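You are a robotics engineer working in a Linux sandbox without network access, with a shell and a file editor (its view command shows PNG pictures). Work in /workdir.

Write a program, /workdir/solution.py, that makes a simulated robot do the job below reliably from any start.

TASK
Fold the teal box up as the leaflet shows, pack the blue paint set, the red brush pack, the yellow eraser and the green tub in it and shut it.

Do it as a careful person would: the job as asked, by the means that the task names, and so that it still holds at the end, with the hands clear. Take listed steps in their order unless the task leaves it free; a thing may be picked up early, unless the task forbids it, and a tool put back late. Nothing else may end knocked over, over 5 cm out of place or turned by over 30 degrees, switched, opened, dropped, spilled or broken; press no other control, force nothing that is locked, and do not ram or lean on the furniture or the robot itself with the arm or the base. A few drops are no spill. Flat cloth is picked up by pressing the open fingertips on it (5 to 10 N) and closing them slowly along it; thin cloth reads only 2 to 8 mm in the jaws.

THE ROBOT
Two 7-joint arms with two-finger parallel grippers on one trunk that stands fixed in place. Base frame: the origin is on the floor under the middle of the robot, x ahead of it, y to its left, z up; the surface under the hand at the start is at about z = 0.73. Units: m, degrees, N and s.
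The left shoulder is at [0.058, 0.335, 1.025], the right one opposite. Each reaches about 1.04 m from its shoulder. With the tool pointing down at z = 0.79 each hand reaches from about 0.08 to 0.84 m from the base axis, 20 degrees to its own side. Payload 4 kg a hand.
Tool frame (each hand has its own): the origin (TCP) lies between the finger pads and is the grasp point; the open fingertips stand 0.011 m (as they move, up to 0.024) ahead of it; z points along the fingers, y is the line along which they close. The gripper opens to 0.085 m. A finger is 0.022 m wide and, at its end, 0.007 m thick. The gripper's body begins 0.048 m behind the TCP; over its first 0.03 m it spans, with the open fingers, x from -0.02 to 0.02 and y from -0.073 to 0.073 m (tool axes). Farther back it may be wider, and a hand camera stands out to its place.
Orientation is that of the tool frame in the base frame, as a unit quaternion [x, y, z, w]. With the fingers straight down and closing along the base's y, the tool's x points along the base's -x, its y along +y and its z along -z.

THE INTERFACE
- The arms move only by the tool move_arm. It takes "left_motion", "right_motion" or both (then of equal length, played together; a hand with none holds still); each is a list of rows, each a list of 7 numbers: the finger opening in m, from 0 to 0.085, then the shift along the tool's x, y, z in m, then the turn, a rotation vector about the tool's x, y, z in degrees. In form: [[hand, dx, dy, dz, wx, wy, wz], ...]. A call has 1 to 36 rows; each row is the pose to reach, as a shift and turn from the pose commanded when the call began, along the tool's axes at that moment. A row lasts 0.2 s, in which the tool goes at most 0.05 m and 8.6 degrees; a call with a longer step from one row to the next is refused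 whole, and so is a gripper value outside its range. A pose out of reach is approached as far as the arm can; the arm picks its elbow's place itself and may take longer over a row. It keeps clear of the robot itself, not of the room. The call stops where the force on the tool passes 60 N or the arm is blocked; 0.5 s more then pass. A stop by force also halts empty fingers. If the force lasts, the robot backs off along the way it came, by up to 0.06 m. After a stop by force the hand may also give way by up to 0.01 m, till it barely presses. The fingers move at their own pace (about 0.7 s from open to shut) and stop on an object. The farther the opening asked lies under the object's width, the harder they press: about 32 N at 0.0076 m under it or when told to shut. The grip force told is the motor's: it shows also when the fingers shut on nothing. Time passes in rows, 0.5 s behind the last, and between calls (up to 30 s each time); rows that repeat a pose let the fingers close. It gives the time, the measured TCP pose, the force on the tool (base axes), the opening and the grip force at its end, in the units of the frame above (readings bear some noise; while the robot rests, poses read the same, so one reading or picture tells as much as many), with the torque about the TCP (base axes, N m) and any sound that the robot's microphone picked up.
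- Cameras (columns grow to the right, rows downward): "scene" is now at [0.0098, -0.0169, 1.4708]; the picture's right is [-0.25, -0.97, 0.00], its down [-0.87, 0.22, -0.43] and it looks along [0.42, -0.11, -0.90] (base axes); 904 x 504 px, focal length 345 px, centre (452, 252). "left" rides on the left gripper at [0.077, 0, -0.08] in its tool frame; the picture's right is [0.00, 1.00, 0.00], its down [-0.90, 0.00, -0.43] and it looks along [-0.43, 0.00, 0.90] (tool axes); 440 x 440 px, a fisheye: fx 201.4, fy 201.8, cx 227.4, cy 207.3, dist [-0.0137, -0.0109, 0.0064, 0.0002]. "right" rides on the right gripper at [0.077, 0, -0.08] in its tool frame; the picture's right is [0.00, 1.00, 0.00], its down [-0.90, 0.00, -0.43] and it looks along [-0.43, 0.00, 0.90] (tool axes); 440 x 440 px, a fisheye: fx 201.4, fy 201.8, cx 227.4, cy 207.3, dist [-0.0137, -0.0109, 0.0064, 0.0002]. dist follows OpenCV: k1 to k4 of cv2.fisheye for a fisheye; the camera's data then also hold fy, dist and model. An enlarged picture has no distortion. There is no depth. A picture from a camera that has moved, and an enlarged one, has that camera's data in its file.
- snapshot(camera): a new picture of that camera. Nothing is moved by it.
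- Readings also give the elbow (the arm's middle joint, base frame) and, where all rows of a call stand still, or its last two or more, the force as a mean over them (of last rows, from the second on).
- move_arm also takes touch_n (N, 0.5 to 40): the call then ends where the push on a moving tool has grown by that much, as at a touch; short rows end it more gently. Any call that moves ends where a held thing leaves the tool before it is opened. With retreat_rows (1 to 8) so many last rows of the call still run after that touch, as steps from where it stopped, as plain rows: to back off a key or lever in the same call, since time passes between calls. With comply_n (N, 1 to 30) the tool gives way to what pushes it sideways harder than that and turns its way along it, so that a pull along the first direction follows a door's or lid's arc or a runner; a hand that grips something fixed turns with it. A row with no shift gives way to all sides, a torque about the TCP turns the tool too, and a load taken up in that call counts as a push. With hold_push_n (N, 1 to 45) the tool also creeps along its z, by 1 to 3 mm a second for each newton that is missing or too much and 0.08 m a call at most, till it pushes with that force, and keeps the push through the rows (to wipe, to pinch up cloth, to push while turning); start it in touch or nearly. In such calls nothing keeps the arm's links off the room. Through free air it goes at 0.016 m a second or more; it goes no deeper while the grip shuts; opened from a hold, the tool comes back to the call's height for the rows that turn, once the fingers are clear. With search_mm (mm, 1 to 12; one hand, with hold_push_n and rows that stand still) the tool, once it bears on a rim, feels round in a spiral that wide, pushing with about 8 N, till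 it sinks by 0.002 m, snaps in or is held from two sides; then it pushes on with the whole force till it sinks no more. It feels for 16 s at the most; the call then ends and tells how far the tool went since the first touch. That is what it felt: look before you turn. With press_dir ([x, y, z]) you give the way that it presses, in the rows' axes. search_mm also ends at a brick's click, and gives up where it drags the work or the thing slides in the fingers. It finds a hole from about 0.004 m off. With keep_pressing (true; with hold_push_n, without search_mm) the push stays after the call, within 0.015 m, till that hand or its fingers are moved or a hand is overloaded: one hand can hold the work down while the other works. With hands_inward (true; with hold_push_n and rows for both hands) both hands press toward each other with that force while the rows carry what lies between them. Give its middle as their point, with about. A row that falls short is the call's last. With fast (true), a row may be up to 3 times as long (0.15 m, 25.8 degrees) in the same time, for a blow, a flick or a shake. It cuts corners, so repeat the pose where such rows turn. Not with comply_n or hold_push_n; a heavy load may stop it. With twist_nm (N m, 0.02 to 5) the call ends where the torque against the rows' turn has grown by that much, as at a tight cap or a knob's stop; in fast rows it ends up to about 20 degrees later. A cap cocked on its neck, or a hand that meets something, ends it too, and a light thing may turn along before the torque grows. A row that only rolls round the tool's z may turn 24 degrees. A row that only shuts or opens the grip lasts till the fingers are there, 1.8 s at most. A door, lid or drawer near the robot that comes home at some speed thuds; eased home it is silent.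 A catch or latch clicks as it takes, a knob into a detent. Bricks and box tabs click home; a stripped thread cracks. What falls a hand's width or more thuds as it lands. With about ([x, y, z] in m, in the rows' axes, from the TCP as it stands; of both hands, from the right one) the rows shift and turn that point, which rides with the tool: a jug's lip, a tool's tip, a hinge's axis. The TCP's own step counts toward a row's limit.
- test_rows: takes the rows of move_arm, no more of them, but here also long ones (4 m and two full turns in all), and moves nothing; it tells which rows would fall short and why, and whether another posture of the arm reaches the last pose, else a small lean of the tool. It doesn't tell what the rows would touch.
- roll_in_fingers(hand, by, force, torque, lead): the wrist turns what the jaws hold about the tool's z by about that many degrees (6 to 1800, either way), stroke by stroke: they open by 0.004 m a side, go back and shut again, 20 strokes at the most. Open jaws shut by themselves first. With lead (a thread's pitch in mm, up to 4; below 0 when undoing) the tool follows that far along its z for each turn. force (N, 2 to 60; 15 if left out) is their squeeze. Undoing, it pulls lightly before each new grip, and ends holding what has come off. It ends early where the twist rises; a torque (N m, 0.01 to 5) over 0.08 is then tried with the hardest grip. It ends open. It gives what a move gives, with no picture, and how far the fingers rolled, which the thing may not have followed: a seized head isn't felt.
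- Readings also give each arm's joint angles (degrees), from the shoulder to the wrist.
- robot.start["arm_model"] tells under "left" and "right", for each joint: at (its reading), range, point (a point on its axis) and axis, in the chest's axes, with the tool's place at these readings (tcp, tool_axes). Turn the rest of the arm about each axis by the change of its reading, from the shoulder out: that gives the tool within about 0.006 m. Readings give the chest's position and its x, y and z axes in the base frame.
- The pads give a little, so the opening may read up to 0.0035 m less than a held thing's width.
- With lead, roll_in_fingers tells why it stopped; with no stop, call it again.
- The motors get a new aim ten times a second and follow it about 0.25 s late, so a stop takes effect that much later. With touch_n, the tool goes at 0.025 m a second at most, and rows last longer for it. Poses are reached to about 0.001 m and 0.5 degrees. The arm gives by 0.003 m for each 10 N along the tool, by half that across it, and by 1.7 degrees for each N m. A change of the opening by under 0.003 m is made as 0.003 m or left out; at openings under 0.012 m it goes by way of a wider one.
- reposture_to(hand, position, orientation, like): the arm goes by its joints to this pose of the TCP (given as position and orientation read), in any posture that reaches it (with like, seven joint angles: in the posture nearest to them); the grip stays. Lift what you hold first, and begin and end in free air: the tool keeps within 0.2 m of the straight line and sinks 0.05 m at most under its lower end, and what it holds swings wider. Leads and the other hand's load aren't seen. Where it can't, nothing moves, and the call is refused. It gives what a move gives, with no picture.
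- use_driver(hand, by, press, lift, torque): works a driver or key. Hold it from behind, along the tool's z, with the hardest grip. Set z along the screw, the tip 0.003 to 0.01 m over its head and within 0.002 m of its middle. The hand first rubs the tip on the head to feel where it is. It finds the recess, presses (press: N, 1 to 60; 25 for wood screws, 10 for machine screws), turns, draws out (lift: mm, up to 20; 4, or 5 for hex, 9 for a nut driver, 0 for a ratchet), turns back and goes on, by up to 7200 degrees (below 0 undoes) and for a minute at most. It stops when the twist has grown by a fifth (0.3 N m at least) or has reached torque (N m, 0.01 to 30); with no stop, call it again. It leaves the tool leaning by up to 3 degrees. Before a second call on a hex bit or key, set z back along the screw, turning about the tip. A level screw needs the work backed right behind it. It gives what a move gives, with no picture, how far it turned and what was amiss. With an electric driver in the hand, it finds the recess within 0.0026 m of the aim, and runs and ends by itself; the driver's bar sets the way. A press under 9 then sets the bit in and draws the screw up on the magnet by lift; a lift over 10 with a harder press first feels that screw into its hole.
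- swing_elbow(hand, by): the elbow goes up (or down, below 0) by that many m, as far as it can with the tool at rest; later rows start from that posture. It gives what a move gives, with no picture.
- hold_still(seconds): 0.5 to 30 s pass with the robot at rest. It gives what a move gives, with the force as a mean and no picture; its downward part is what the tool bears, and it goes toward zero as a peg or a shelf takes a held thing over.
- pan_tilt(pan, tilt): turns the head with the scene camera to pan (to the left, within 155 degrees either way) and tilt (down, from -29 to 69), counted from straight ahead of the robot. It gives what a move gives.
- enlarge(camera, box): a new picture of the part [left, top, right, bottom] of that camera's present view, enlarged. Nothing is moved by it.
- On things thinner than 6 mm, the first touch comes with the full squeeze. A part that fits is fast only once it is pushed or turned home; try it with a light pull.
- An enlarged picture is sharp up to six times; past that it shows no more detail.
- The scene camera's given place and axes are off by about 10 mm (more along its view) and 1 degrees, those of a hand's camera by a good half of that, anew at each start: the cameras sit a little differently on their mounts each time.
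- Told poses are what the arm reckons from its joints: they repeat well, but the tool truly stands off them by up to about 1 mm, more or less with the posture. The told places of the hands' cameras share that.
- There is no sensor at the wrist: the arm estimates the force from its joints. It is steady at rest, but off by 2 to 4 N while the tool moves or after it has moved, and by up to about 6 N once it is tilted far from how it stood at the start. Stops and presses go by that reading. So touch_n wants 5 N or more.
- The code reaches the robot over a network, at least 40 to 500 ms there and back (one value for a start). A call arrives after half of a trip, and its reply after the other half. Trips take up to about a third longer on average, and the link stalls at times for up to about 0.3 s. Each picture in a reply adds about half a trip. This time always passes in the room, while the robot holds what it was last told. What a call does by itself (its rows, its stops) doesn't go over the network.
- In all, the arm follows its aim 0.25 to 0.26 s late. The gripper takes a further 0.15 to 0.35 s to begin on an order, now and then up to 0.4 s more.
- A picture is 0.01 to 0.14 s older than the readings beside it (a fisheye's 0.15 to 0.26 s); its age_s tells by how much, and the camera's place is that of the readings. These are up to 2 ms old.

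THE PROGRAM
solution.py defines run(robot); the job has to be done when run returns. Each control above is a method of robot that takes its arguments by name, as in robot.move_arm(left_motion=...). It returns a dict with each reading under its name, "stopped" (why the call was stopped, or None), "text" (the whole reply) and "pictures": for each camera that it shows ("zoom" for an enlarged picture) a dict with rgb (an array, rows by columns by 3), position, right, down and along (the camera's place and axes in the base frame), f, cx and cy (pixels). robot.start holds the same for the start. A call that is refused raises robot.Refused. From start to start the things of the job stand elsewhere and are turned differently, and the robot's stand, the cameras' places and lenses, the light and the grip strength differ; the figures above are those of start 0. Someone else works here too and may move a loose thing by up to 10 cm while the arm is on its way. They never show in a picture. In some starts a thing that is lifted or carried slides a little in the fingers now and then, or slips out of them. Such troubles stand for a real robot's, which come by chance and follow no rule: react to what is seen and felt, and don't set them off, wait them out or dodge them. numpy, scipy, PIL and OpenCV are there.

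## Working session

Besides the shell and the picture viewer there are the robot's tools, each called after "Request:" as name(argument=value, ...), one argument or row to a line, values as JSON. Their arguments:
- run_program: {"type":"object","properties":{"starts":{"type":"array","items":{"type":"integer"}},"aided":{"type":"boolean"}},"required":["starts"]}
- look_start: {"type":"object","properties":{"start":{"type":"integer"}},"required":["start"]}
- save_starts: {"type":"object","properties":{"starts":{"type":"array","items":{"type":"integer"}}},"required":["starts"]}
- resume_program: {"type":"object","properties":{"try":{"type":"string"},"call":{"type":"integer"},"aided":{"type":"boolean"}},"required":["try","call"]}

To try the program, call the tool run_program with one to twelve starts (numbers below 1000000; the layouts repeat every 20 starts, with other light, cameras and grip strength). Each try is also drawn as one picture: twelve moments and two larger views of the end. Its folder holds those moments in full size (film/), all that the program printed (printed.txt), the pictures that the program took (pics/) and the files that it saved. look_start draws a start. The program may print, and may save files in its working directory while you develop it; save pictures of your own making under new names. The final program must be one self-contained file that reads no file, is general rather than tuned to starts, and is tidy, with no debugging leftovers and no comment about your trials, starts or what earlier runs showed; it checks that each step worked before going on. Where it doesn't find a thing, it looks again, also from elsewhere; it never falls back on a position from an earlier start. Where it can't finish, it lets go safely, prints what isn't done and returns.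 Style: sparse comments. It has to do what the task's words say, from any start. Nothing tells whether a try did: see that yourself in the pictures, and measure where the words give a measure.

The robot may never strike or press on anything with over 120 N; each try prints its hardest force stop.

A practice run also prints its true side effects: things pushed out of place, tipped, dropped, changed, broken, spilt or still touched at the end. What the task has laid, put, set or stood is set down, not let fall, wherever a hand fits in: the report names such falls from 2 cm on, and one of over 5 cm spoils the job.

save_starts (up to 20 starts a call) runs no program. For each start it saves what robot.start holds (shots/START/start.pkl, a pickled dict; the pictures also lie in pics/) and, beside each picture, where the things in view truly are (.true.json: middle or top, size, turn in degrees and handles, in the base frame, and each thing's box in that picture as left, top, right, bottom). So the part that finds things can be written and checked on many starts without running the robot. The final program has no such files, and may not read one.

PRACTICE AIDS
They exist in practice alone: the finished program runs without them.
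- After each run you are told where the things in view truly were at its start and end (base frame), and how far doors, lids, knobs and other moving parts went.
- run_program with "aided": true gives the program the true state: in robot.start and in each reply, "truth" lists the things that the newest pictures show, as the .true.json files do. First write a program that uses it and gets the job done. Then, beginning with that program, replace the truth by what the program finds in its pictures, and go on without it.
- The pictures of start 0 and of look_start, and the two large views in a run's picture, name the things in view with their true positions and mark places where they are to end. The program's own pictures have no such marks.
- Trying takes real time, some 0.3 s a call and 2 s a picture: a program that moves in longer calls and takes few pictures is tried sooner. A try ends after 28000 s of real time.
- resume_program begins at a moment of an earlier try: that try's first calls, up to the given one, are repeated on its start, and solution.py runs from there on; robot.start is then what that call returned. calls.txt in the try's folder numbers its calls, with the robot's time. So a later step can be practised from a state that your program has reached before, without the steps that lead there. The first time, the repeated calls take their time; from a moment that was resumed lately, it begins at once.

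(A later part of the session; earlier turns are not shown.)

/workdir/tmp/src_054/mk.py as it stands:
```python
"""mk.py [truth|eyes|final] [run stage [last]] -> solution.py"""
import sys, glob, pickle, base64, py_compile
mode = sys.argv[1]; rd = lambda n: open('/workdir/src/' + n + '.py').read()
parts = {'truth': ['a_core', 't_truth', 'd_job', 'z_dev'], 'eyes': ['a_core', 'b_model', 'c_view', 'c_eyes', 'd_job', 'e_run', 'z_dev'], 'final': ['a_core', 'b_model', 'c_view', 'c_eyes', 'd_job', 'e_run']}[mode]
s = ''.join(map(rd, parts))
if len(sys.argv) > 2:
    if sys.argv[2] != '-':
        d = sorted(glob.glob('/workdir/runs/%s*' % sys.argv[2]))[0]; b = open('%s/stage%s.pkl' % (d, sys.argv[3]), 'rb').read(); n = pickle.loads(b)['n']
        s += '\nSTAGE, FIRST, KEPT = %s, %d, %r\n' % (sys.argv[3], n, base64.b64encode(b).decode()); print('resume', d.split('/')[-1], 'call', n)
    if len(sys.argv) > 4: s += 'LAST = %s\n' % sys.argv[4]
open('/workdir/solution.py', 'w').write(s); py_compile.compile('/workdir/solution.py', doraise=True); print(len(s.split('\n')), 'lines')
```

```bash
cd /workdir && ls && ls src && wc -l src/* solution.py
```

```text
__pycache__
dev
last.sh
lg.sh
log.txt
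pics
runs
sheet.py
shots
solution.py
src
start0
sum.sh
tmp
a_core.py
b_model.py
c_eyes.py
c_view.py
d_job.py
e_run.py
mk.py
t_truth.py
z_dev.py
   211 src/a_core.py
   103 src/b_model.py
   116 src/c_eyes.py
   168 src/c_view.py
   731 src/d_job.py
    30 src/e_run.py
    11 src/mk.py
    56 src/t_truth.py
   159 src/z_dev.py
  1518 solution.py
  3103 total
```

```bash
cd /workdir && cat src/d_job.py
```

```text
CAM = {'left': 90, 'right': -90}
OTHER = {'left': 'right', 'right': 'left'}
SIDE = {'left': -1, 'right': 1}
SWIVEL = {'left': 12, 'right': 20}
BACK = np.array([0, -86.6, 1.3])
LID_FOR_WING = {-1: (39, 12), 1: (43, 14)}
ASIDE = {'left': Pose([0.43, 0.24, 1.04], stance(0), 0.0), 'right': Pose([0.43, -0.42, 1.04], stance(-90), 0.0)}


def strip(wall, top, inner, r=50.2):
    """(Y, Z) of the point r along the inner wall, for these folds of the front strip."""
    p, t = np.array([86.6, 1.3]), 0
    for length, a in ((51.2, wall), (6.7, top), (r, inner)):
        t += a
        p = p + length * np.array([cosd(t), sind(t)])
    return p


def strip_face(wall, top, inner, r):
    t = wall + top + inner
    return strip(wall, top, inner, r) + 1.3 * np.array([sind(t), -cosd(t)])


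def ray(t):
    """The direction of a panel behind the floor that is folded up by t in all."""
    return np.array([0, -cosd(t), sind(t)])


def lid_point(back, lid, s):
    return BACK + ray(back) * 51.2 + ray(back + lid) * s


def axes(y, z):
    return np.column_stack([np.cross(y, z), y, z])


class Pad:
    """Poses for the outer finger's pad, d beyond a crease and z above the table."""

    def __init__(self, box, crease, out, cam):
        self.box, self.crease, self.out, self.R = box, np.array(crease, float), out, stance(cam)
        self.side = np.sign(self.R[:, 1] @ out)

    def __call__(self, d, z, lean=12):
        R = turn(np.cross(EZ, self.out), lean) @ self.R
        return self.box.tip(self.crease + self.out * d + EZ * z, R, 0.03, [0, self.side * 15, 0])

    def angle(self, pose):
        p = self.box.local(pose.p + pose.R @ [0, self.side * pose.w / 2, tip_ahead(pose.w)]) - self.crease
        return np.degrees(np.arctan2(p[2] - 1.3, p @ self.out)) - 2


def pads(box, x, z, y=0, lean=12, cams=(-90, -90)):
    return {h: Pad(box, (0, y, 0), SIDE[h] * EX, cam)(x, z, lean) for h, cam in zip(HANDS, cams)}


def on_flap(box, back, lid, flap, w=0.0):
    t = back + lid + flap
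    return box.tip(lid_point(back, lid, 163) + ray(t) * 21, axes(-ray(t + 90), -ray(t))).moved(w=w)


def on_wing(box, back, lid, s, a, tilt=25, w=0.0):
    up, inside = ray(back + lid), ray(back + lid + 90)
    out, normal = s * EX * cosd(a) + inside * sind(a), inside * cosd(a) - s * EX * sind(a)
    z = -(up * cosd(tilt) + out * sind(tilt))
    return box.tip(lid_point(back, lid, 140.3) + s * 77.5 * EX + out * 43 + z * 21, axes(-normal, z)).moved(w=w)


def strain(h, pose):
    """By how many mm the wrist is out of easy reach or roll, or the left one too near the right upper arm."""
    wrist = pose.backed(0.31).p
    arm = wrist - SHOULDER[h]
    reach, roll = np.linalg.norm(arm), np.arctan2(*pose.R[1::-1, 0]) - np.arctan2(*arm[1::-1])
    over = max(0, reach - 0.695, 0.275 - reach) + 0.1 * max(0, abs(roll) - 3)
    if h == 'left':
        over += max(0, 0.155 - np.linalg.norm(wrist[:2] - [0.11, -0.31])) + max(0, 0.15 - wrist[0])
    return over * 1000


def grip_strain(box, grip):
    """The strain of taking the blank by its sides, for which the arms cross."""
    poses, arms = pads(box, 142, 25, *grip), []
    for h, q in poses.items():
        joints = SHOULDER[h], elbow(h, q, {**SWIVEL, 'right': 35}[h]), q.backed(0.31).p, q.backed(0.1).p
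        arms.append(np.linspace(joints[:-1], joints[1:], 12).reshape(-1, 3))
    gap = np.linalg.norm(arms[0][:, None] - arms[1], axis=2).min() * 1000
    return sum(strain(h, q) for h, q in poses.items()) + max(0, 120 - gap)


RIM = np.vstack([p.points[::4] for p in PANELS.values()])
WALL_TOPS = np.array([(x, y, 52) for t in range(-80, 81, 4) for x, y in ((t, 80), (t, 87), (-81, t), (81, t), (t, -83))
                      if y > -83 or abs(x) > 26])
ELBOW_ROOM = np.vstack([RIM, [(170, y, 0) for y in (-60, -30, 0)], [(150, y, 0) for y in (-115, 115)], [(0, 213, 0)]])


def workplace(table):
    """Where the blank has room all round, its floor is on the table and both hands reach their work."""
    def cost(box):
        overhang = table.edge + 0.03 - box.world([(-81.5, -86, 0), (-81.5, 86, 0)])[:, 0].min()
        folded_arm = 0.38 - np.linalg.norm((box.o - SHOULDER['right'])[:2])
        return (2 * max(0, 15 - table.room(box.world(ELBOW_ROOM)).min()) + 1000 * max(0, overhang)
                + sum(strain('right', q) for q in [on_flap(box, 0, 20, 0).backed(0.05)]
                      + [on_wing(box, *lid, s, 0) for s, lid in LID_FOR_WING.items()])
                + sum(strain('left', box.tip(*q)) for q in (([0, 50, 45], stance(0)), ([121, 118, 14], stance(0, 18, 90))))
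                + 500 * max(0, folded_arm) + grip_strain(box, (35, 12))
                + 40 * np.linalg.norm(box.o[:2] - [0.45, -0.19]) + 0.1 * abs(box.yaw))

    return min((Frame([x, y, table.z], yaw) for x in np.arange(0.38, 0.53, 0.01) for y in np.arange(-0.27, -0.11, 0.015)
                for yaw in range(-12, 13, 3)), key=cost)


def route(table, start, goal, grip):
    """The blank's poses on the way that keeps it clearest of the other things."""
    def way(via, n):
        return [a.toward(b, (i + 1) / n) for a, b in ((start, via), (via, goal)) for i in range(n)]

    def cost(via):
        return (sum(max(0, 15 - table.room(at.world(RIM)).min()) for at in way(via, 4)) + 3 * grip_strain(via, grip)
                + 50 * np.linalg.norm(via.o - middle.o) + 0.05 * abs(via.yaw - middle.yaw))

    middle, shifts = start.toward(goal, 0.5), np.arange(-0.06, 0.061, 0.02)
    return way(min((Frame(middle.o + [x, y, 0], start.toward(goal, t).yaw)
                    for x in shifts for y in shifts for t in (0, 0.5, 1)), key=cost), 10)


class Job:
    def __init__(self, robot):
        self.robot, self.g, self.eyes = robot, Rig(robot), Eyes(robot)
        self.box, self.table, self.fold = None, None, dict(FLAT)
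        self.unpacked, self.taken_at = list(GOODS), None

    def look(self, *names):
        """Finds the box anew and measures the folds named; tells whether the box is still where it was."""
        before, self.box = self.box, self.eyes.find_box(self.box, self.fold, names)
        return self.box.near(before, 8, 4)

    def hand_view(self, h):
        return self.eyes.view(h, self.g.measured(h).R)

    def park(self, *hands):
        paths = {}
        for h in hands or HANDS:
            c = self.g.cmd[h]
            paths[h] = [c.moved(EZ * max(0, self.box.o[2] + 0.11 - c.p[2])),
                        self.box.tip([0, END[h] * 170, 110], stance(CAM[h]), c.w)]
        self.g.go(**paths)
        self.g.sync(*paths)
        for h in paths:
            self.g.set_elbow(h, SWIVEL[h])

    def hold(self, h, x, y, lean=20, force=18, brace=(0, 0, 0)):
        """Holds the box down by its floor, braced against a push to come; the arm's give keeps up the force."""
        g = self.g
        at = lambda z: self.box.tip([x, y, CARD + 11 * sind(lean) + z], stance(CAM[h], lean, CAM[h]), 0.05)
        for _ in range(3):
            g.move(h, at(75))
            if self.look():
                break
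        g.move(h, at(7))
        g.sync(h)
        idle = g.force(h)[2]
        g.move(h, at(-8), step=0.005)
        more = np.clip((force / max(g.force(h)[2] - idle, 4) - 1) * max(g.lag(h)[2], 4), -3, 16)
        g.move(h, [at(-8 - more), at(-8 - more).moved(self.box.R @ brace / 1000)], step=0.005)
        if g.lag(h)[2] < 3:
            raise Failed('holding the box down')
        self.look()

    def aside(self):
        for h in HANDS:
            self.g.move(h, ASIDE[h])
            self.g.set_elbow(h, SWIVEL[h])
            if np.linalg.norm(self.g.measured(h).p - ASIDE[h].p) > 0.02:
                self.g.reposture(h, ASIDE[h], SWIVEL[h])

    def let_go(self):
        """Sets down what the left hand carries, frees both hands and takes them aside."""
        g = self.g
        g.sync()
        self.put_back()
        for h in HANDS:
            q = g.cmd[h].moved(w=g.measured(h).w + 0.012)
            high = q.backed(0.05).p
            g.move(h, [q, q, q, q.backed(0.05), Pose([*high[:2], max(high[2], 0.97)], q.R, q.w)], step=0.02)
        self.aside()

    def feel_table(self, box):
        g = self.g
        g.go(right=[box.tip([0, 0, 200], stance(-90)), box.tip([0, 0, 35], stance(-90))])
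        if g.go(right=box.tip([0, 0, -30], stance(-90)), step=0.003, touch_n=8):
            raise Failed('feeling the table')
        z = g.measured('right').p[2] - tip_ahead(0) - CARD / 1000
        g.go(right=g.cmd['right'].moved(EZ * 0.2))
        return z

    def survey(self):
        """Finds the blank, feels the table's height and calibrates the cameras on the blank."""
        g = self.g
        g.go(**{h: Pose([0.46, y, 1.04], g.cmd[h].R, 0.0) for h, y in zip(HANDS, (0.22, -0.3))})
        for h in HANDS:
            g.reposture(h, ASIDE[h], SWIVEL[h])
        self.robot.pan_tilt(pan=-10, tilt=60)
        z = self.feel_table(self.eyes.find_blank(0.73))
        for _ in range(3):
            g.go(**ASIDE)
            box = self.eyes.find_blank(z)
            views = [('scene', self.eyes.zoom(box.world([0, -70, 0]), 400))]
            for h, stands in (('right', ((-10, -40, -220), (-100, -20, -150), (-100, -20, 20), (-10, -60, -60), (80, -20, -60))),
                              ('left', ((0, -40, 90), (-90, -20, 110)))):
                for cam, x, y in stands:
                    place = [np.clip(box.o[0] + x / 1000, 0.39, 0.52), box.o[1] + y / 1000, z + 0.22]
                    g.move(h, Pose(place, stance(cam), 0.0))
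                    views.append((h, self.hand_view(h)))
                g.move(h, ASIDE[h])
            self.box = self.eyes.calibrate(box, views[::-1])
            if self.box:
                self.table = Table(self.eyes.view('scene'), z)
                return
        raise Failed('measuring the blank')

    def shove(self, side, y, by, w):
        """Pushes the blank by its near or its far edge with the right hand's fingers, w apart."""
        g, edge = self.g, 133 if y > -142 else 120
        at = lambda d, z: self.box.tip([side * (edge + d), y, z], stance(0, 20, 90 + 90 * side), w, [-side * 11, 0, 0])
        g.go(right=[at(-70, 130), at(12, 25)])
        g.sync('right')
        g.go(right=[at(12, -1), at(-by, -1), at(10 - by, 25)], step=0.007)
        g.go(right=at(-edge, 130))

    def carry(self, way, grip):
        """Squeezes the flat blank between one pad of each hand and slides it along way."""
        g, box = self.g, self.box
        if g.both([pads(box, 142, 25, *grip)]):
            g.sync()
            g.both([pads(box, 141, -2.2, *grip)], step=0.01)
            g.both([pads(box, 127, -2.2, *grip), pads(box, 124.5, 6, *grip)], step=0.004)
            lag = {h: g.lag(h) @ box.R for h in HANDS}
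            # The pads skim the table, and hop over its front edge.
            skim = lambda h, q: q.moved(EZ * (1.3 - lag[h][2] + 3 * (abs(q.p[0] - self.table.edge) < 0.025)) / 1000)
            if lag['right'][0] - lag['left'][0] > 5 and g.both(
                    [{h: skim(h, q) for h, q in pads(at, 124.5, 0, *grip).items()} for at in way], step=0.008, deg=2):
                self.box = way[-1]
        shifted = lambda h, *mm: g.cmd[h].moved(self.box.R @ mm / 1000)
        g.go(**{h: shifted(h, s * 17.5, 0, 0) for h, s in SIDE.items()}, step=0.006)
        g.go(left=[shifted('left', 0, 50, 15), shifted('left', 30, 130, 90)], right=shifted('right', 0, 0, 30))

    def place_blank(self):
        goal = workplace(self.table)
        for tries in range(8):
            self.aside()
            self.look()
            if self.box.near(goal, *((10, 3) if tries < 5 else (30, 8))):
                return
            pinched = lambda y: max(0, 12 - self.table.room(self.box.world([(150, y, 0)]))[0])
            grip = min(product((0, 35, -35, 70, -70), (12, 8)), key=lambda k: (
                grip_strain(self.box, k) + grip_strain(goal, k) + pinched(k[0]) + abs(k[0]) / 50 - k[1] / 4))
            cramped, strained = goal.o[0] - self.box.o[0], grip_strain(self.box, grip) > 8
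            if cramped > (0.02 if strained else 0.06):
                self.shove(-1, -70, 45, 0.075)
            elif strained and self.box.yaw > goal.yaw and self.table.room(self.box.world([(145, -235, 0)]))[0] > 35:
                self.shove(1, -235, np.clip(5 * (self.box.yaw - goal.yaw), 50, 100), 0.0)
            else:
                self.g.go(right=self.box.tip([60, -40, 130], stance(-90), 0.03))
                self.g.set_elbow('right', 40)
                self.g.both([pads(self.box, 142, 50, *grip)])
                if self.look():
                    self.carry(route(self.table, self.box, goal, grip), grip)
        raise Failed('laying the blank straight')

    def crease(self, name, bend, top, most, want, least, *also):
        """Bends a panel to top, and farther each time till it springs back to no less than want."""
        for _ in range(4):
            before = self.fold[name]
            if before >= want:
                break
            bend(top)
            self.look(*also, name)
            if before >= least and top == most:
                break
            if self.fold[name] > 55:
                top = min(top + (want + 3 - self.fold[name]) / 0.7, most)
        if self.fold[name] < least:
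            raise Failed('folding the ' + name.rstrip('+-'))

    def crack(self, h, pad, length):
        """Starts a flat panel up by its edge, pushing hard enough along it that the pad can't slip."""
        g = self.g
        for r in length - np.array([14, 14, 17]):
            g.move(h, pad(length + 9, 25))
            g.sync(h)
            g.move(h, [pad(length + 8, -2.2), pad(length - 7, -2.2)], step=0.006)
            g.move(h, [pad(r * cosd(a), 2 + r * sind(a)) for a in np.linspace(0, 62, 5)], step=0.003)
            lifted = g.lag(h) @ self.box.R @ pad.out > 1.5
            if lifted:
                g.wait(3)
            g.move(h, [pad(length + 9, 35), pad(length + 9, 25)], step=0.015)
            if lifted:
                break
        g.sync(h)

    def bend_side(self, h, name, top):
        g, s = self.g, SIDE[h]
        g.move(h, Pad(self.box, [s * 81.5, END[h] * 35, 0], s * EX, CAM[h])(60, 90))
        self.hold(OTHER[h], -s * 18, -END[h] * 55, force=30, brace=({-1: -6, 1: 2}[s], 0, 0))
        pad = Pad(self.box, [s * 81.5, END[h] * 35, 0], s * EX, CAM[h])
        edge = lambda a: pad(51.2 * cosd(a) - 7, 1 + 46 * (sind(a) - sind(12)))
        face = lambda a: pad(40 * cosd(a), 1.3 + 40 * sind(a), 15)
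        if self.fold[name] < 9:
            self.crack(h, pad, 51.2)
        else:
            g.move(h, [pad(60, 90), pad(60, 30)])
        if self.fold[name] < 55:
            g.move(h, [pad(59, 1), pad(45, 1)], step=0.007)
            g.move(h, [edge(a) for a in (24, 36, 48, 60)], step=0.005)
        aim = top + 6
        g.move(h, [face(a) for a in np.linspace(80, aim, 6)], step=0.008)
        for _ in range(3):
            short = top - pad.angle(g.measured(h))
            if short < 1.5:
                break
            aim = min(aim + 2.2 * short, top + 30)
< truncated lines 324-424 >
...s the tabs home; tells whether the wall is down at its right height."""
        g = self.g
        over = lambda z: self.box.tip([0, 82, z], stance(90))
        g.go(left=[over(100), over(62)])
        g.sync('left')
        g.go(left=over(30), step=0.003)
        g.wait(4)
        height = 30 + g.lag('left')[2]
        g.go(left=over(110))
        return height < 55.5

    def front_stands(self):
        self.park('left')
        self.fold.update(top=80, inner=95)
        self.look('front')
        return self.fold['front'] > 75

    def fold_front(self):
        self.hold('right', 0, -26, 33, 30, (0, 3, 0))
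        if self.fold['front'] < 28 and not any(self.raise_front() for _ in range(3)):
            raise Failed('raising the front wall')
        if self.fold['top'] < 30 and not any(self.bend_top(r) for r in (9, 11, 13)):
            raise Failed("folding the front wall's top")
        for _ in range(4):
            self.roll_front()
            if self.front_stands() and self.seat_front() and self.front_stands():
                self.fold.update(front=90, top=90, inner=90)
                self.park()
                return
        raise Failed('locking the front wall')

    def lid_folds(self):
        return np.array([self.fold[n] for n in ('back', 'lid', 'flap')])

    def pinch(self, pose):
        """Shuts the right hand's fingers; tells whether there is card between them."""
        self.g.go(right=pose.moved(w=0.0))
        return 0.0012 < self.g.measured('right').w < 0.008

    def lift_lid(self):
        """Bends the lid up from the table, so that fingers fit round its flap."""
        g, pad = self.g, Pad(self.box, BACK * EY, -EY, 0)
        arc = lambda a: pad(51 + 199 * cosd(a), 51.2 * sind(min(0.4 * a, 5)) + 199 * sind(a))
        g.go(right=[pad(266, 100), pad(266, 25)])
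        g.sync('right')
        g.go(right=[pad(265, -2.2), pad(251, -2.2)], step=0.006)
        g.go(right=[arc(a) for a in range(5, 56, 5)], step=0.012)
        g.wait(2)
        g.go(right=[arc(a) for a in (48, 40, 32, 25)] + [pad(267, 95), pad(287, 150)], step=0.012)

    def swing_back(self):
        g, start = self.g, self.lid_folds()
        q = on_flap(self.box, *start, 0.07)
        g.go(right=q.backed(0.05))
        g.sync('right')
        g.go(right=q, step=0.015)
        if self.pinch(q):
            g.go(right=[on_flap(self.box, a, 18, -a / 10) for a in np.linspace(start[0] + 10, 98, 10)], step=0.015)
            g.wait(2)
            g.go(right=[on_flap(self.box, a, 12, 0) for a in (85, 72, 60, 50, 42)], step=0.02)
            q = on_flap(self.box, 42, 12, 0, 0.085)
        g.go(right=[q, q, q.backed(0.06)])

    def raise_back(self):
        ears = ('back ear-', 'back ear+')
        if self.fold['back'] < 10:
            self.look(*ears)
            if min(self.fold[n] for n in ears) < 80:
                self.fold_ear_pair('right', ears)
        self.hold('left', 0, 28, 25, 20)
        for _ in range(5):
            if self.fold['back'] + self.fold['lid'] < 15:
                self.lift_lid()
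            else:
                self.swing_back()
            self.look('back', 'lid', 'flap')
            if self.fold['back'] > 25:
                return
        raise Failed('raising the back wall')

    def bend_wing(self, name, top):
        g, s, start, rest = self.g, 1 if '+' in name else -1, self.fold[name], self.lid_folds()[:2]
        rest += np.clip(LID_FOR_WING[s] - rest, -4, 4) * (start < 35)
        up, w = self.box.R @ ray(sum(rest)), 0.085 if start < 35 else 0.045
        q = on_wing(self.box, *rest, s, start, w=w)
        g.go(right=[on_wing(self.box, *rest, s, start, 3).moved(up * 0.085, w), q.moved(up * 0.025), q], step=0.025)
        if self.pinch(q):
            g.go(right=[on_wing(self.box, *LID_FOR_WING[s], s, a) for a in np.linspace(start, top, 17)], deg=6)
            g.wait(12)
            g.go(right=[on_wing(self.box, *LID_FOR_WING[s], s, a) for a in np.linspace(top, 88, 6)])
            q = on_wing(self.box, *LID_FOR_WING[s], s, 88, w=0.035)
        g.go(right=[q, q, q.backed(0.03), q.moved(up * 0.11)], step=0.02)
        g.go(right=on_flap(self.box, 42, 12, 0, 0.085).backed(0.06))
        self.look('back', 'lid', name)

    def bend_flap(self, top):
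        g, start = self.g, self.lid_folds()
        q = on_flap(self.box, *start, 0.085 if start[2] < 35 else 0.045)
        g.go(right=[q.backed(0.06), q], step=0.02)
        if self.pinch(q):
            g.go(right=[on_flap(self.box, *start + ([11, 0, top] - start) * t) for t in np.linspace(0, 1, 15)], deg=5)
            g.wait(8)
            g.go(right=[on_flap(self.box, 11 + 29 * t, 0, top + (85 - top) * t) for t in np.linspace(0, 1, 6)])
            q = on_flap(self.box, 40, 0, 85, 0.04)
        g.go(right=[q, q, q.backed(0.07)], step=0.02)
        g.go(right=self.box.tip([0, -330, 300], stance(0), 0.04))
        self.look('back', 'lid', 'flap')

    def fold_lid(self):
        for name in ('wing-', 'wing+'):
            self.crease(name, lambda top: self.bend_wing(name, top), 153, 165, 84, 78)
        self.crease('flap', self.bend_flap, 126, 145, 62, 58)
        self.park('left')

    def clash(self, q):
        """By how many mm the fingers, slightly open at q, overlap the box's walls."""
        x, y, z = ((self.box.world(WALL_TOPS) - q.p) @ q.R).T * 1000
        return max(0, np.min([18 - abs(x), q.w * 500 + 25 - abs(y), 24 - z], 0).max())

    def grips(self, good, seen):
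        """The poses that take and set down a good: upright, or leaning along it where the reach asks for that."""
        w, z = (seen.size[1] - 4) / 1000, max(6, seen.size[2] - 22)
        upright = good.round and seen.size == good.size
        options = []
        for cam, due, lean in product(range(0, 360, 30 if upright else 180), {good.heading, -good.heading}, (0, -14, 14)):
            q = seen.at.tip([0, 0, z], stance(cam, lean, cam), w)
            p = self.box.tip([*good.place, z + CARD], stance(due, lean, due), w)
            heading, outboard = wrap(seen.at.yaw + cam), max(q.backed(0.31).p[1] + 0.05, q.p[1] + 0.1 * q.R[1, 0])
            roll = abs(heading - due - self.box.yaw)
            options.append((sum(strain('left', pose.moved(EZ * 0.09)) for pose in (q, p)) + abs(lean) * 0.3
                            + 3 * max(0, abs(heading) - 125, roll - 125) + 0.02 * roll + 3 * (due > 0)
                            + 500 * max(0, outboard - 0.42) + 5 * self.clash(q), q, p))
        return min(options, key=lambda o: o[0])[1:]

    def stand_by(self):
        c = self.g.cmd['left']
        self.g.go(left=[c.moved(EZ * max(0, self.box.o[2] + 0.11 - c.p[2])), self.box.tip([0, 170, 110], stance(0), c.w)])
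        self.g.sync('left')
        self.g.set_elbow('left', SWIVEL['left'])

    def locate(self, good):
        """Looks for a good with the scene camera, then with the left hand's from several places."""
        z = self.box.o[2]
        for centre in ([0.53, 0.2, z], self.box.o):
            seen = self.eyes.find_good(good, self.eyes.zoom(np.array(centre), 430), z)
            if seen:
                return seen
        for x, y in (self.box.o[:2] + [0, 0.08], (0.5, 0.12), (0.45, 0.28), (0.62, 0.2)):
            self.g.swing('left', Pose([x, y, z + 0.2], stance(0), 0.08), 3)
            seen = self.eyes.find_good(good, self.hand_view('left'), z)
            if seen:
                return seen
        return None

    def inspect(self, good, seen):
        """Looks at a good from right above it, and again where it isn't as expected."""
        sights = []
        for _ in range(3):
            q = self.grips(good, seen)[0]
            self.g.swing('left', q.moved(EZ * 0.09, q.w + 0.022), 3 if q.p[1] > 0.1 else SWIVEL['left'])
            before, seen = seen, self.eyes.find_good(good, self.hand_view('left'), self.box.o[2], q.p)
            if not seen:
                return None
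            if good.round and seen.size == good.size:
                seen.at = Frame(seen.at.o, before.at.yaw)
            if seen.at.near(before.at, 8, 8, 180):
                return seen
            sights.append(seen)
        return min(sights, key=lambda seen: seen.misfit)

    def clear_wall(self):
        """Gets a fallen good away from the front wall: the box pushes off one outside, and is tipped for one inside."""
        g = self.g

        def at(y=0, z=0, tilt=0, w=0.0):
            R = turn(EX, tilt)
            return self.box.tip(BACK + R @ ([-15, 83 + y, 34 + z] - BACK), R @ stance(0), w)

        rest = g.cmd['right']
        g.go(left=[g.cmd['left'].moved(EZ * 0.05), ASIDE['left']])
        self.look()
        g.go(right=[at(z=160, w=0.036), at(z=40, w=0.036)])
        g.go(right=at(w=0.036), step=0.012)
        g.go(right=at())
        if 0.005 < g.measured('right').w < 0.013:
            g.go(right=[at(-20), at(38), at()], step=0.012)
            g.go(right=[at(tilt=48 - abs(a)) for a in range(-48, 49, 6)], step=0.012)
        g.go(right=[at(w=0.036)] * 3 + [at(z=160, w=0.036), rest])
        self.look()

    def holding(self):
        return self.g.measured('left').w > self.g.cmd['left'].w + 0.0015

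    def release(self, wider):
        q = self.g.cmd['left'].moved(w=self.g.cmd['left'].w + wider)
        self.g.go(left=[q] * 3 + [q.moved(EZ * 0.09)], step=0.02)
        self.taken_at = None

    def put_back(self):
        """Sets a good that is still in the fingers down where it was taken."""
        g, q = self.g, self.taken_at
        if q and self.holding():
            g.go(left=q.moved(EZ * 0.065), carrying=True)
            g.go(left=g.cmd['left'].moved(EZ * -0.1), touch_n=8, carrying=True)
            self.release(0.012)
        self.taken_at = None

    def pick(self, good, seen):
        g, q = self.g, self.grips(good, seen)[0]
        wide = q.w + (0.011 if self.box.near(seen.at, 170) else 0.023)
        if g.go(left=[q.moved(EZ * 0.05, wide), q.moved(w=wide)], step=0.015) and g.lag('left')[2] < 4:
            g.go(left=q)
            if self.holding():
                self.taken_at = q
                return True
        g.go(left=[q.moved(w=wide)] * 3 + [q.moved(EZ * 0.09, wide)])
        return False

    def put(self, good, seen):
        """Carries the held good squarely over the front wall and sets it down; tells whether it got there."""
        g = self.g
        self.look()
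        q, p = self.grips(good, seen)
        rise, high = EZ * max(0.01, self.box.o[2] + 0.066 - seen.at.o[2]), p.moved(EZ * 0.0634)
        ahead = self.box.R @ EY * np.clip(self.box.local(seen.at.o)[1] - good.place[1], 0, 150 - good.place[1]) / 1000
        if not g.go(left=[q.moved(rise), high.moved(ahead), high], carrying=True) or not self.holding():
            return False
        self.look()
        p = self.grips(good, seen)[1]
        g.go(left=p.moved(EZ * 0.0634))
        due = Frame(self.box.world([*good.place, 66]), self.box.yaw + good.heading)
        at = self.eyes.find_held(good, self.hand_view('left'), Seen(due, seen.size, 0))
        slid = due.local(at.o)[0]
        if abs(slid) > 5:
            p = p.moved(due.R[:, 0] * -slid / 1000)
        g.go(left=p.moved(EZ * 0.06), carrying=True)
        g.go(left=p, touch_n=8, carrying=True)
        if g.measured('left').p[2] > p.p[2] + 0.014:
            return False
        self.release(0.009)
        return True

    def in_place(self, good, seen):
        """Whether a good lies on the floor at its place, or behind that."""
        x, y, z = self.box.local(seen.at.o) - [*good.place, 0]
        askew = abs(wrap(seen.at.yaw - self.box.yaw - good.heading, 180)) * (not good.round)
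        return abs(x) < 12 and -42 < y < 10 and z < 8 and askew < 12

    def pack_good(self, good):
        """A good that slips is taken up and set down again, even where it fell into its place."""
        seen, fell, cleared = None, False, 0
        for _ in range(8):
            rough = seen or self.locate(good)
            if rough and not fell and self.in_place(good, rough):
                return
            seen, fell = rough and self.inspect(good, rough), False
            if not rough or self.box.near(rough.at, 150) and (not seen or self.clash(self.grips(good, seen)[0])):
                if cleared == 2:
                    break
                cleared += 1
                self.clear_wall()
            elif seen and self.pick(good, seen):
                fell = not self.put(good, seen)
                seen = not fell and self.eyes.find_good(good, self.hand_view('left'), self.box.o[2], self.g.cmd['left'].p)
                if seen:
                    continue
            self.put_back()
            self.stand_by()
            seen = None
        raise Failed('packing the ' + good.name)

    def pack(self):
        while self.unpacked:
            self.pack_good(self.unpacked[0])
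            self.unpacked.pop(0)
            self.stand_by()

    def shut(self):
        self.look('back', 'lid', 'flap', 'wing-', 'wing+')
        g, box = self.g, self.box
        push = lambda p, lean: box.tip(p, stance(-90, lean, -90), 0, [-11, 0, 0])
        behind = lambda back, lid, s: lid_point(back, lid, s) - ray(back + lid + 90) * 1.3
        front = lambda y, z: box.tip([0, y, z], stance(90, 35, 90), 0.06, [-11, 0, 0])
        tuck = lambda y, z: box.tip([0, y, z], stance(0, 15, 90), 0.06, [0, -30, 0])
        rising = np.linspace(np.minimum(self.lid_folds()[:2], (20, 24)), (35, 30), 5)
        under = [behind(b, a, 163) - EZ * 18 for b, a in rising]
        g.go(left=[front(110, 110), front(100, 38), front(88.5, 38)],
             right=[push([0, -330, 200], 0), push([0, -330, max(10, under[0][2] - 4)], 0)], step=0.02)
        g.go(right=[push(p, 0) for p in under], step=0.015)
        g.go(right=[push(behind(36, 28, 140), 35), push(behind(38, 26, 90), 52), push(behind(42, 22, 15), 52)],
             step=0.015, deg=5)
        g.go(right=[push(behind(b, 20, 8), lean) for b, lean in ((55, 42), (68, 32), (80, 22), (88, 15))]
             + [push(behind(88, 20, 8) + EY * 5, 15)], step=0.008)
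        g.wait(4)
        g.go(right=[push(behind(91, a, s), lean)
                    for a, s, lean in ((25, 40, 15), (35, 45, 15), (45, 48, 15), (55, 55, 20), (66, 72, 30))], step=0.008)
        g.go(left=[front(130, 60), tuck(170, 110), tuck(110, 135)])
        g.go(left=tuck(100, 97), step=0.008)
        g.go(right=[push([0, -70, 110], 30), push([0, -110, 70], 20), push([0, -105, 30], 20), push([0, -88.5, 30], 20)],
             step=0.02)
        g.go(left=[tuck(y, z) for y, z in ((88, 88), (78, 78), (74, 70), (74, 59))], step=0.005)
        g.go(left=[tuck(y, z) for y, z in ((110, 59), (112, 45), (112, 34))], step=0.006)
        g.wait(3)
        g.go(left=[tuck(115, 100), tuck(220, 150)], right=[push([0, -120, 40], 20), push([0, -220, 150], 10)])
        g.wait(3)
        self.look('back', 'lid')
        if self.fold['back'] < 80 or self.fold['back'] + self.fold['lid'] < 174:
            raise Failed('shutting the lid')
```

```bash
cd /workdir && python3 src/mk.py eyes && sed -n 322,428p src/d_job.py && cat src/e_run.py
```

```text
1519 lines
                break
            aim = min(aim + 2.2 * short, top + 30)
            g.move(h, face(aim), step=0.005)
        g.wait(10)
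        g.move(h, [face(a) for a in np.linspace(aim, 80, 4)[1:]] + [pad(20, 80)], step=0.015)
        self.park()

    def fold_sides(self):
        for h, name, top in zip(HANDS, ('side-', 'side+'), (145, 141)):
            self.crease(name, lambda top: self.bend_side(h, name, top), top, 154, 81, 74)

    def bend_ear(self, h, s, top):
        g, e = self.g, END[h]

        def at(a, off=0, up=0):
            along, normal = np.array([-s * sind(a), e * cosd(a), 0]), np.array([s * cosd(a), e * sind(a), 0])
            half = 1.3 + abs(normal @ R[:, 0]) * 11 + abs(normal @ R[:, 1]) * 10
            return self.box.tip([s * 81.5, e * 83.3, 14 + up] + along * 44 + normal * (half + off), R)

        for lean in (0, 6, 12, 18):
            R = stance(0, lean, 90) if h == 'left' else stance(0, lean / 2, 0)
            if strain(h, at(-15, 16)) < 5:
                break
        g.move(h, [at(-15, 16, 70), at(-15, 16)])
        g.move(h, [at(a) for a in np.linspace(-10, top, 11)], step=0.015)
        g.wait(7)
        g.move(h, [at(a) for a in np.linspace(top, 65, 5)] + [at(65, 0, 70)], step=0.02)
        g.move(h, self.box.tip([0, e * 190, 110], stance(0)))

    def fold_ear_pair(self, h, names):
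        self.hold(OTHER[h], 0, *{'left': (-50, 25, 15), 'right': (28, 25, 15)}[h])
        for name in names:
            self.crease(name, lambda top: self.bend_ear(h, 1 if '+' in name else -1, top),
                        152 if h == 'left' else 158, 168, 80, 70, PANELS[name].parent)
        self.park()

    def straighten_sides(self):
        at = lambda x, z: pads(self.box, x, z, 30, cams=CAM.values())
        self.g.both([at(105, 80), at(105, 38)])
        self.g.both([at(78, 38)] * 3 + [at(105, 38), at(105, 80)], step=0.01)
        self.park()
        self.look('side-', 'side+')

    def fold_ears(self):
        self.fold_ear_pair('left', ('front ear-', 'front ear+'))
        self.fold_ear_pair('right', ('back ear-', 'back ear+'))
        self.look()
        self.straighten_sides()

    def raise_front(self):
        g = self.g
        pad = Pad(self.box, (0, 0, 0), EY, 0)
        g.go(left=pad(204, 90))
        if self.fold['front'] < 10:
            self.crack('left', Pad(self.box, (0, 141, 0), EY, 0), 53.7)
        g.go(left=[pad(204, 25), pad(202, 2), pad(188, 2)], step=0.007)
        g.go(left=[pad(*strip(1.7 * u, 8 + u, 8 + u) - [6 - 0.3 * u, 12]) for u in (4, 8, 12, 16, 20)], step=0.007)
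        g.go(left=[pad(*strip_face(a, b, b, 39), 15) for a, b in ((55, 22), (75, 20), (90, 22))], step=0.007)
        g.go(left=[pad(*strip_face(a, 5, b, 39), 15) for a, b in ((70, 35), (45, 25))] + [pad(175, 80), pad(230, 120)],
             step=0.015)
        g.sync('left')
        self.fold['inner'] = 30
        self.look('front')
        return self.fold['front'] > 28

    def bend_top(self, r):
        """Folds the wall's narrow top, which only gives to a push close to its own crease."""
        g, (wall, top, inner) = self.g, (self.fold[n] for n in ('front', 'top', 'inner'))
        edge = lambda p, lean=0: self.box.tip([0, *p], stance(90, lean, 90), 0.0, [-11, 0, 0])
        first, lean = strip_face(wall, top, inner, r), max(0, 101 - wall - top - inner)
        g.go(left=[edge(first + (40, 75), lean), edge(first + (16, 3), lean)])
        g.sync('left')
        g.go(left=[edge(strip_face(wall + (93 - wall) * t, top + 3 * t, inner + 5 * t, r), lean * (1 - t))
                   for t in np.linspace(0, 1, 6)], step=0.005)
        g.go(left=[edge(p) for p in ((76, 61), (73, 56), (71, 51), (70, 46), (70, 31))], step=0.003)
        g.wait(6)
        height = 31 + g.lag('left')[2]
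        g.go(left=[edge((68, 60)), edge((75, 90)), edge((120, 125))], step=0.015)
        if 48 < height < 57:
            self.fold['top'] = 50
            return True
        self.park('left')
        self.look('front')
        return False

    def roll_front(self):
        """One pad stands the wall up while the other sweeps the inner wall down, till its tabs catch in the slots."""
        g = self.g
        astride = lambda y, z, w, lean=0: self.box.tip([0, y, z], stance(0, lean, 90), w / 1000, [0, -w / 2, 0])
        g.go(left=[astride(205, 105, 50, 35), astride(205, 40, 50, 35)])
        g.sync('left')
        g.go(left=[astride(140, 40, 50, 35), astride(90, 44, 50, 35)], step=0.01)
        g.go(left=[astride(89, 42, 45, 24), astride(89, 40, 39, 12), astride(89, 38, 34)], step=0.008, deg=4)
        g.go(left=[astride(89, 22, 34), astride(89, 17, 29), astride(89, 17, 23), astride(89, 19, 17)], step=0.002)
        g.go(left=astride(89, 20, 0))
        g.wait(2)
        g.go(left=astride(89, -3, 0), step=0.005)
        g.wait(3)
        g.go(left=[astride(93, 8, 24)] * 3 + [astride(93, 110, 24)], step=0.015)
        g.sync('left')

    def seat_front(self):
        """Presses the tabs home; tells whether the wall is down at its right height."""
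        g = self.g
        over = lambda z: self.box.tip([0, 82, z], stance(90))
        g.go(left=[over(100), over(62)])
        g.sync('left')


STEPS = (('find the blank', Job.survey), ('lay it straight', Job.place_blank), ('fold the sides up', Job.fold_sides),
         ('fold the ears in', Job.fold_ears), ('roll the front wall over', Job.fold_front),
         ('raise the back wall', Job.raise_back), ("fold the lid's wings and flap", Job.fold_lid),
         ('pack the goods', Job.pack), ('shut the box', Job.shut))


def attempt(job, step):
    """Tries a step up to three times, with the hands taken clear after each failure."""
    for _ in range(3):
        try:
            step(job)
            return True
        except (Failed, job.robot.Refused) as trouble:
            print('Trouble:', trouble)
        try:
            job.let_go()
        except job.robot.Refused as trouble:
            print('Trouble:', trouble)
    return False


def run(robot):
    job = Job(robot)
    for i, (_, step) in enumerate(STEPS):
        if not attempt(job, step):
            print('Not done:', '; '.join(name for name, _ in STEPS[i:]))
            return
    print('The box is folded, packed and shut.')
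```

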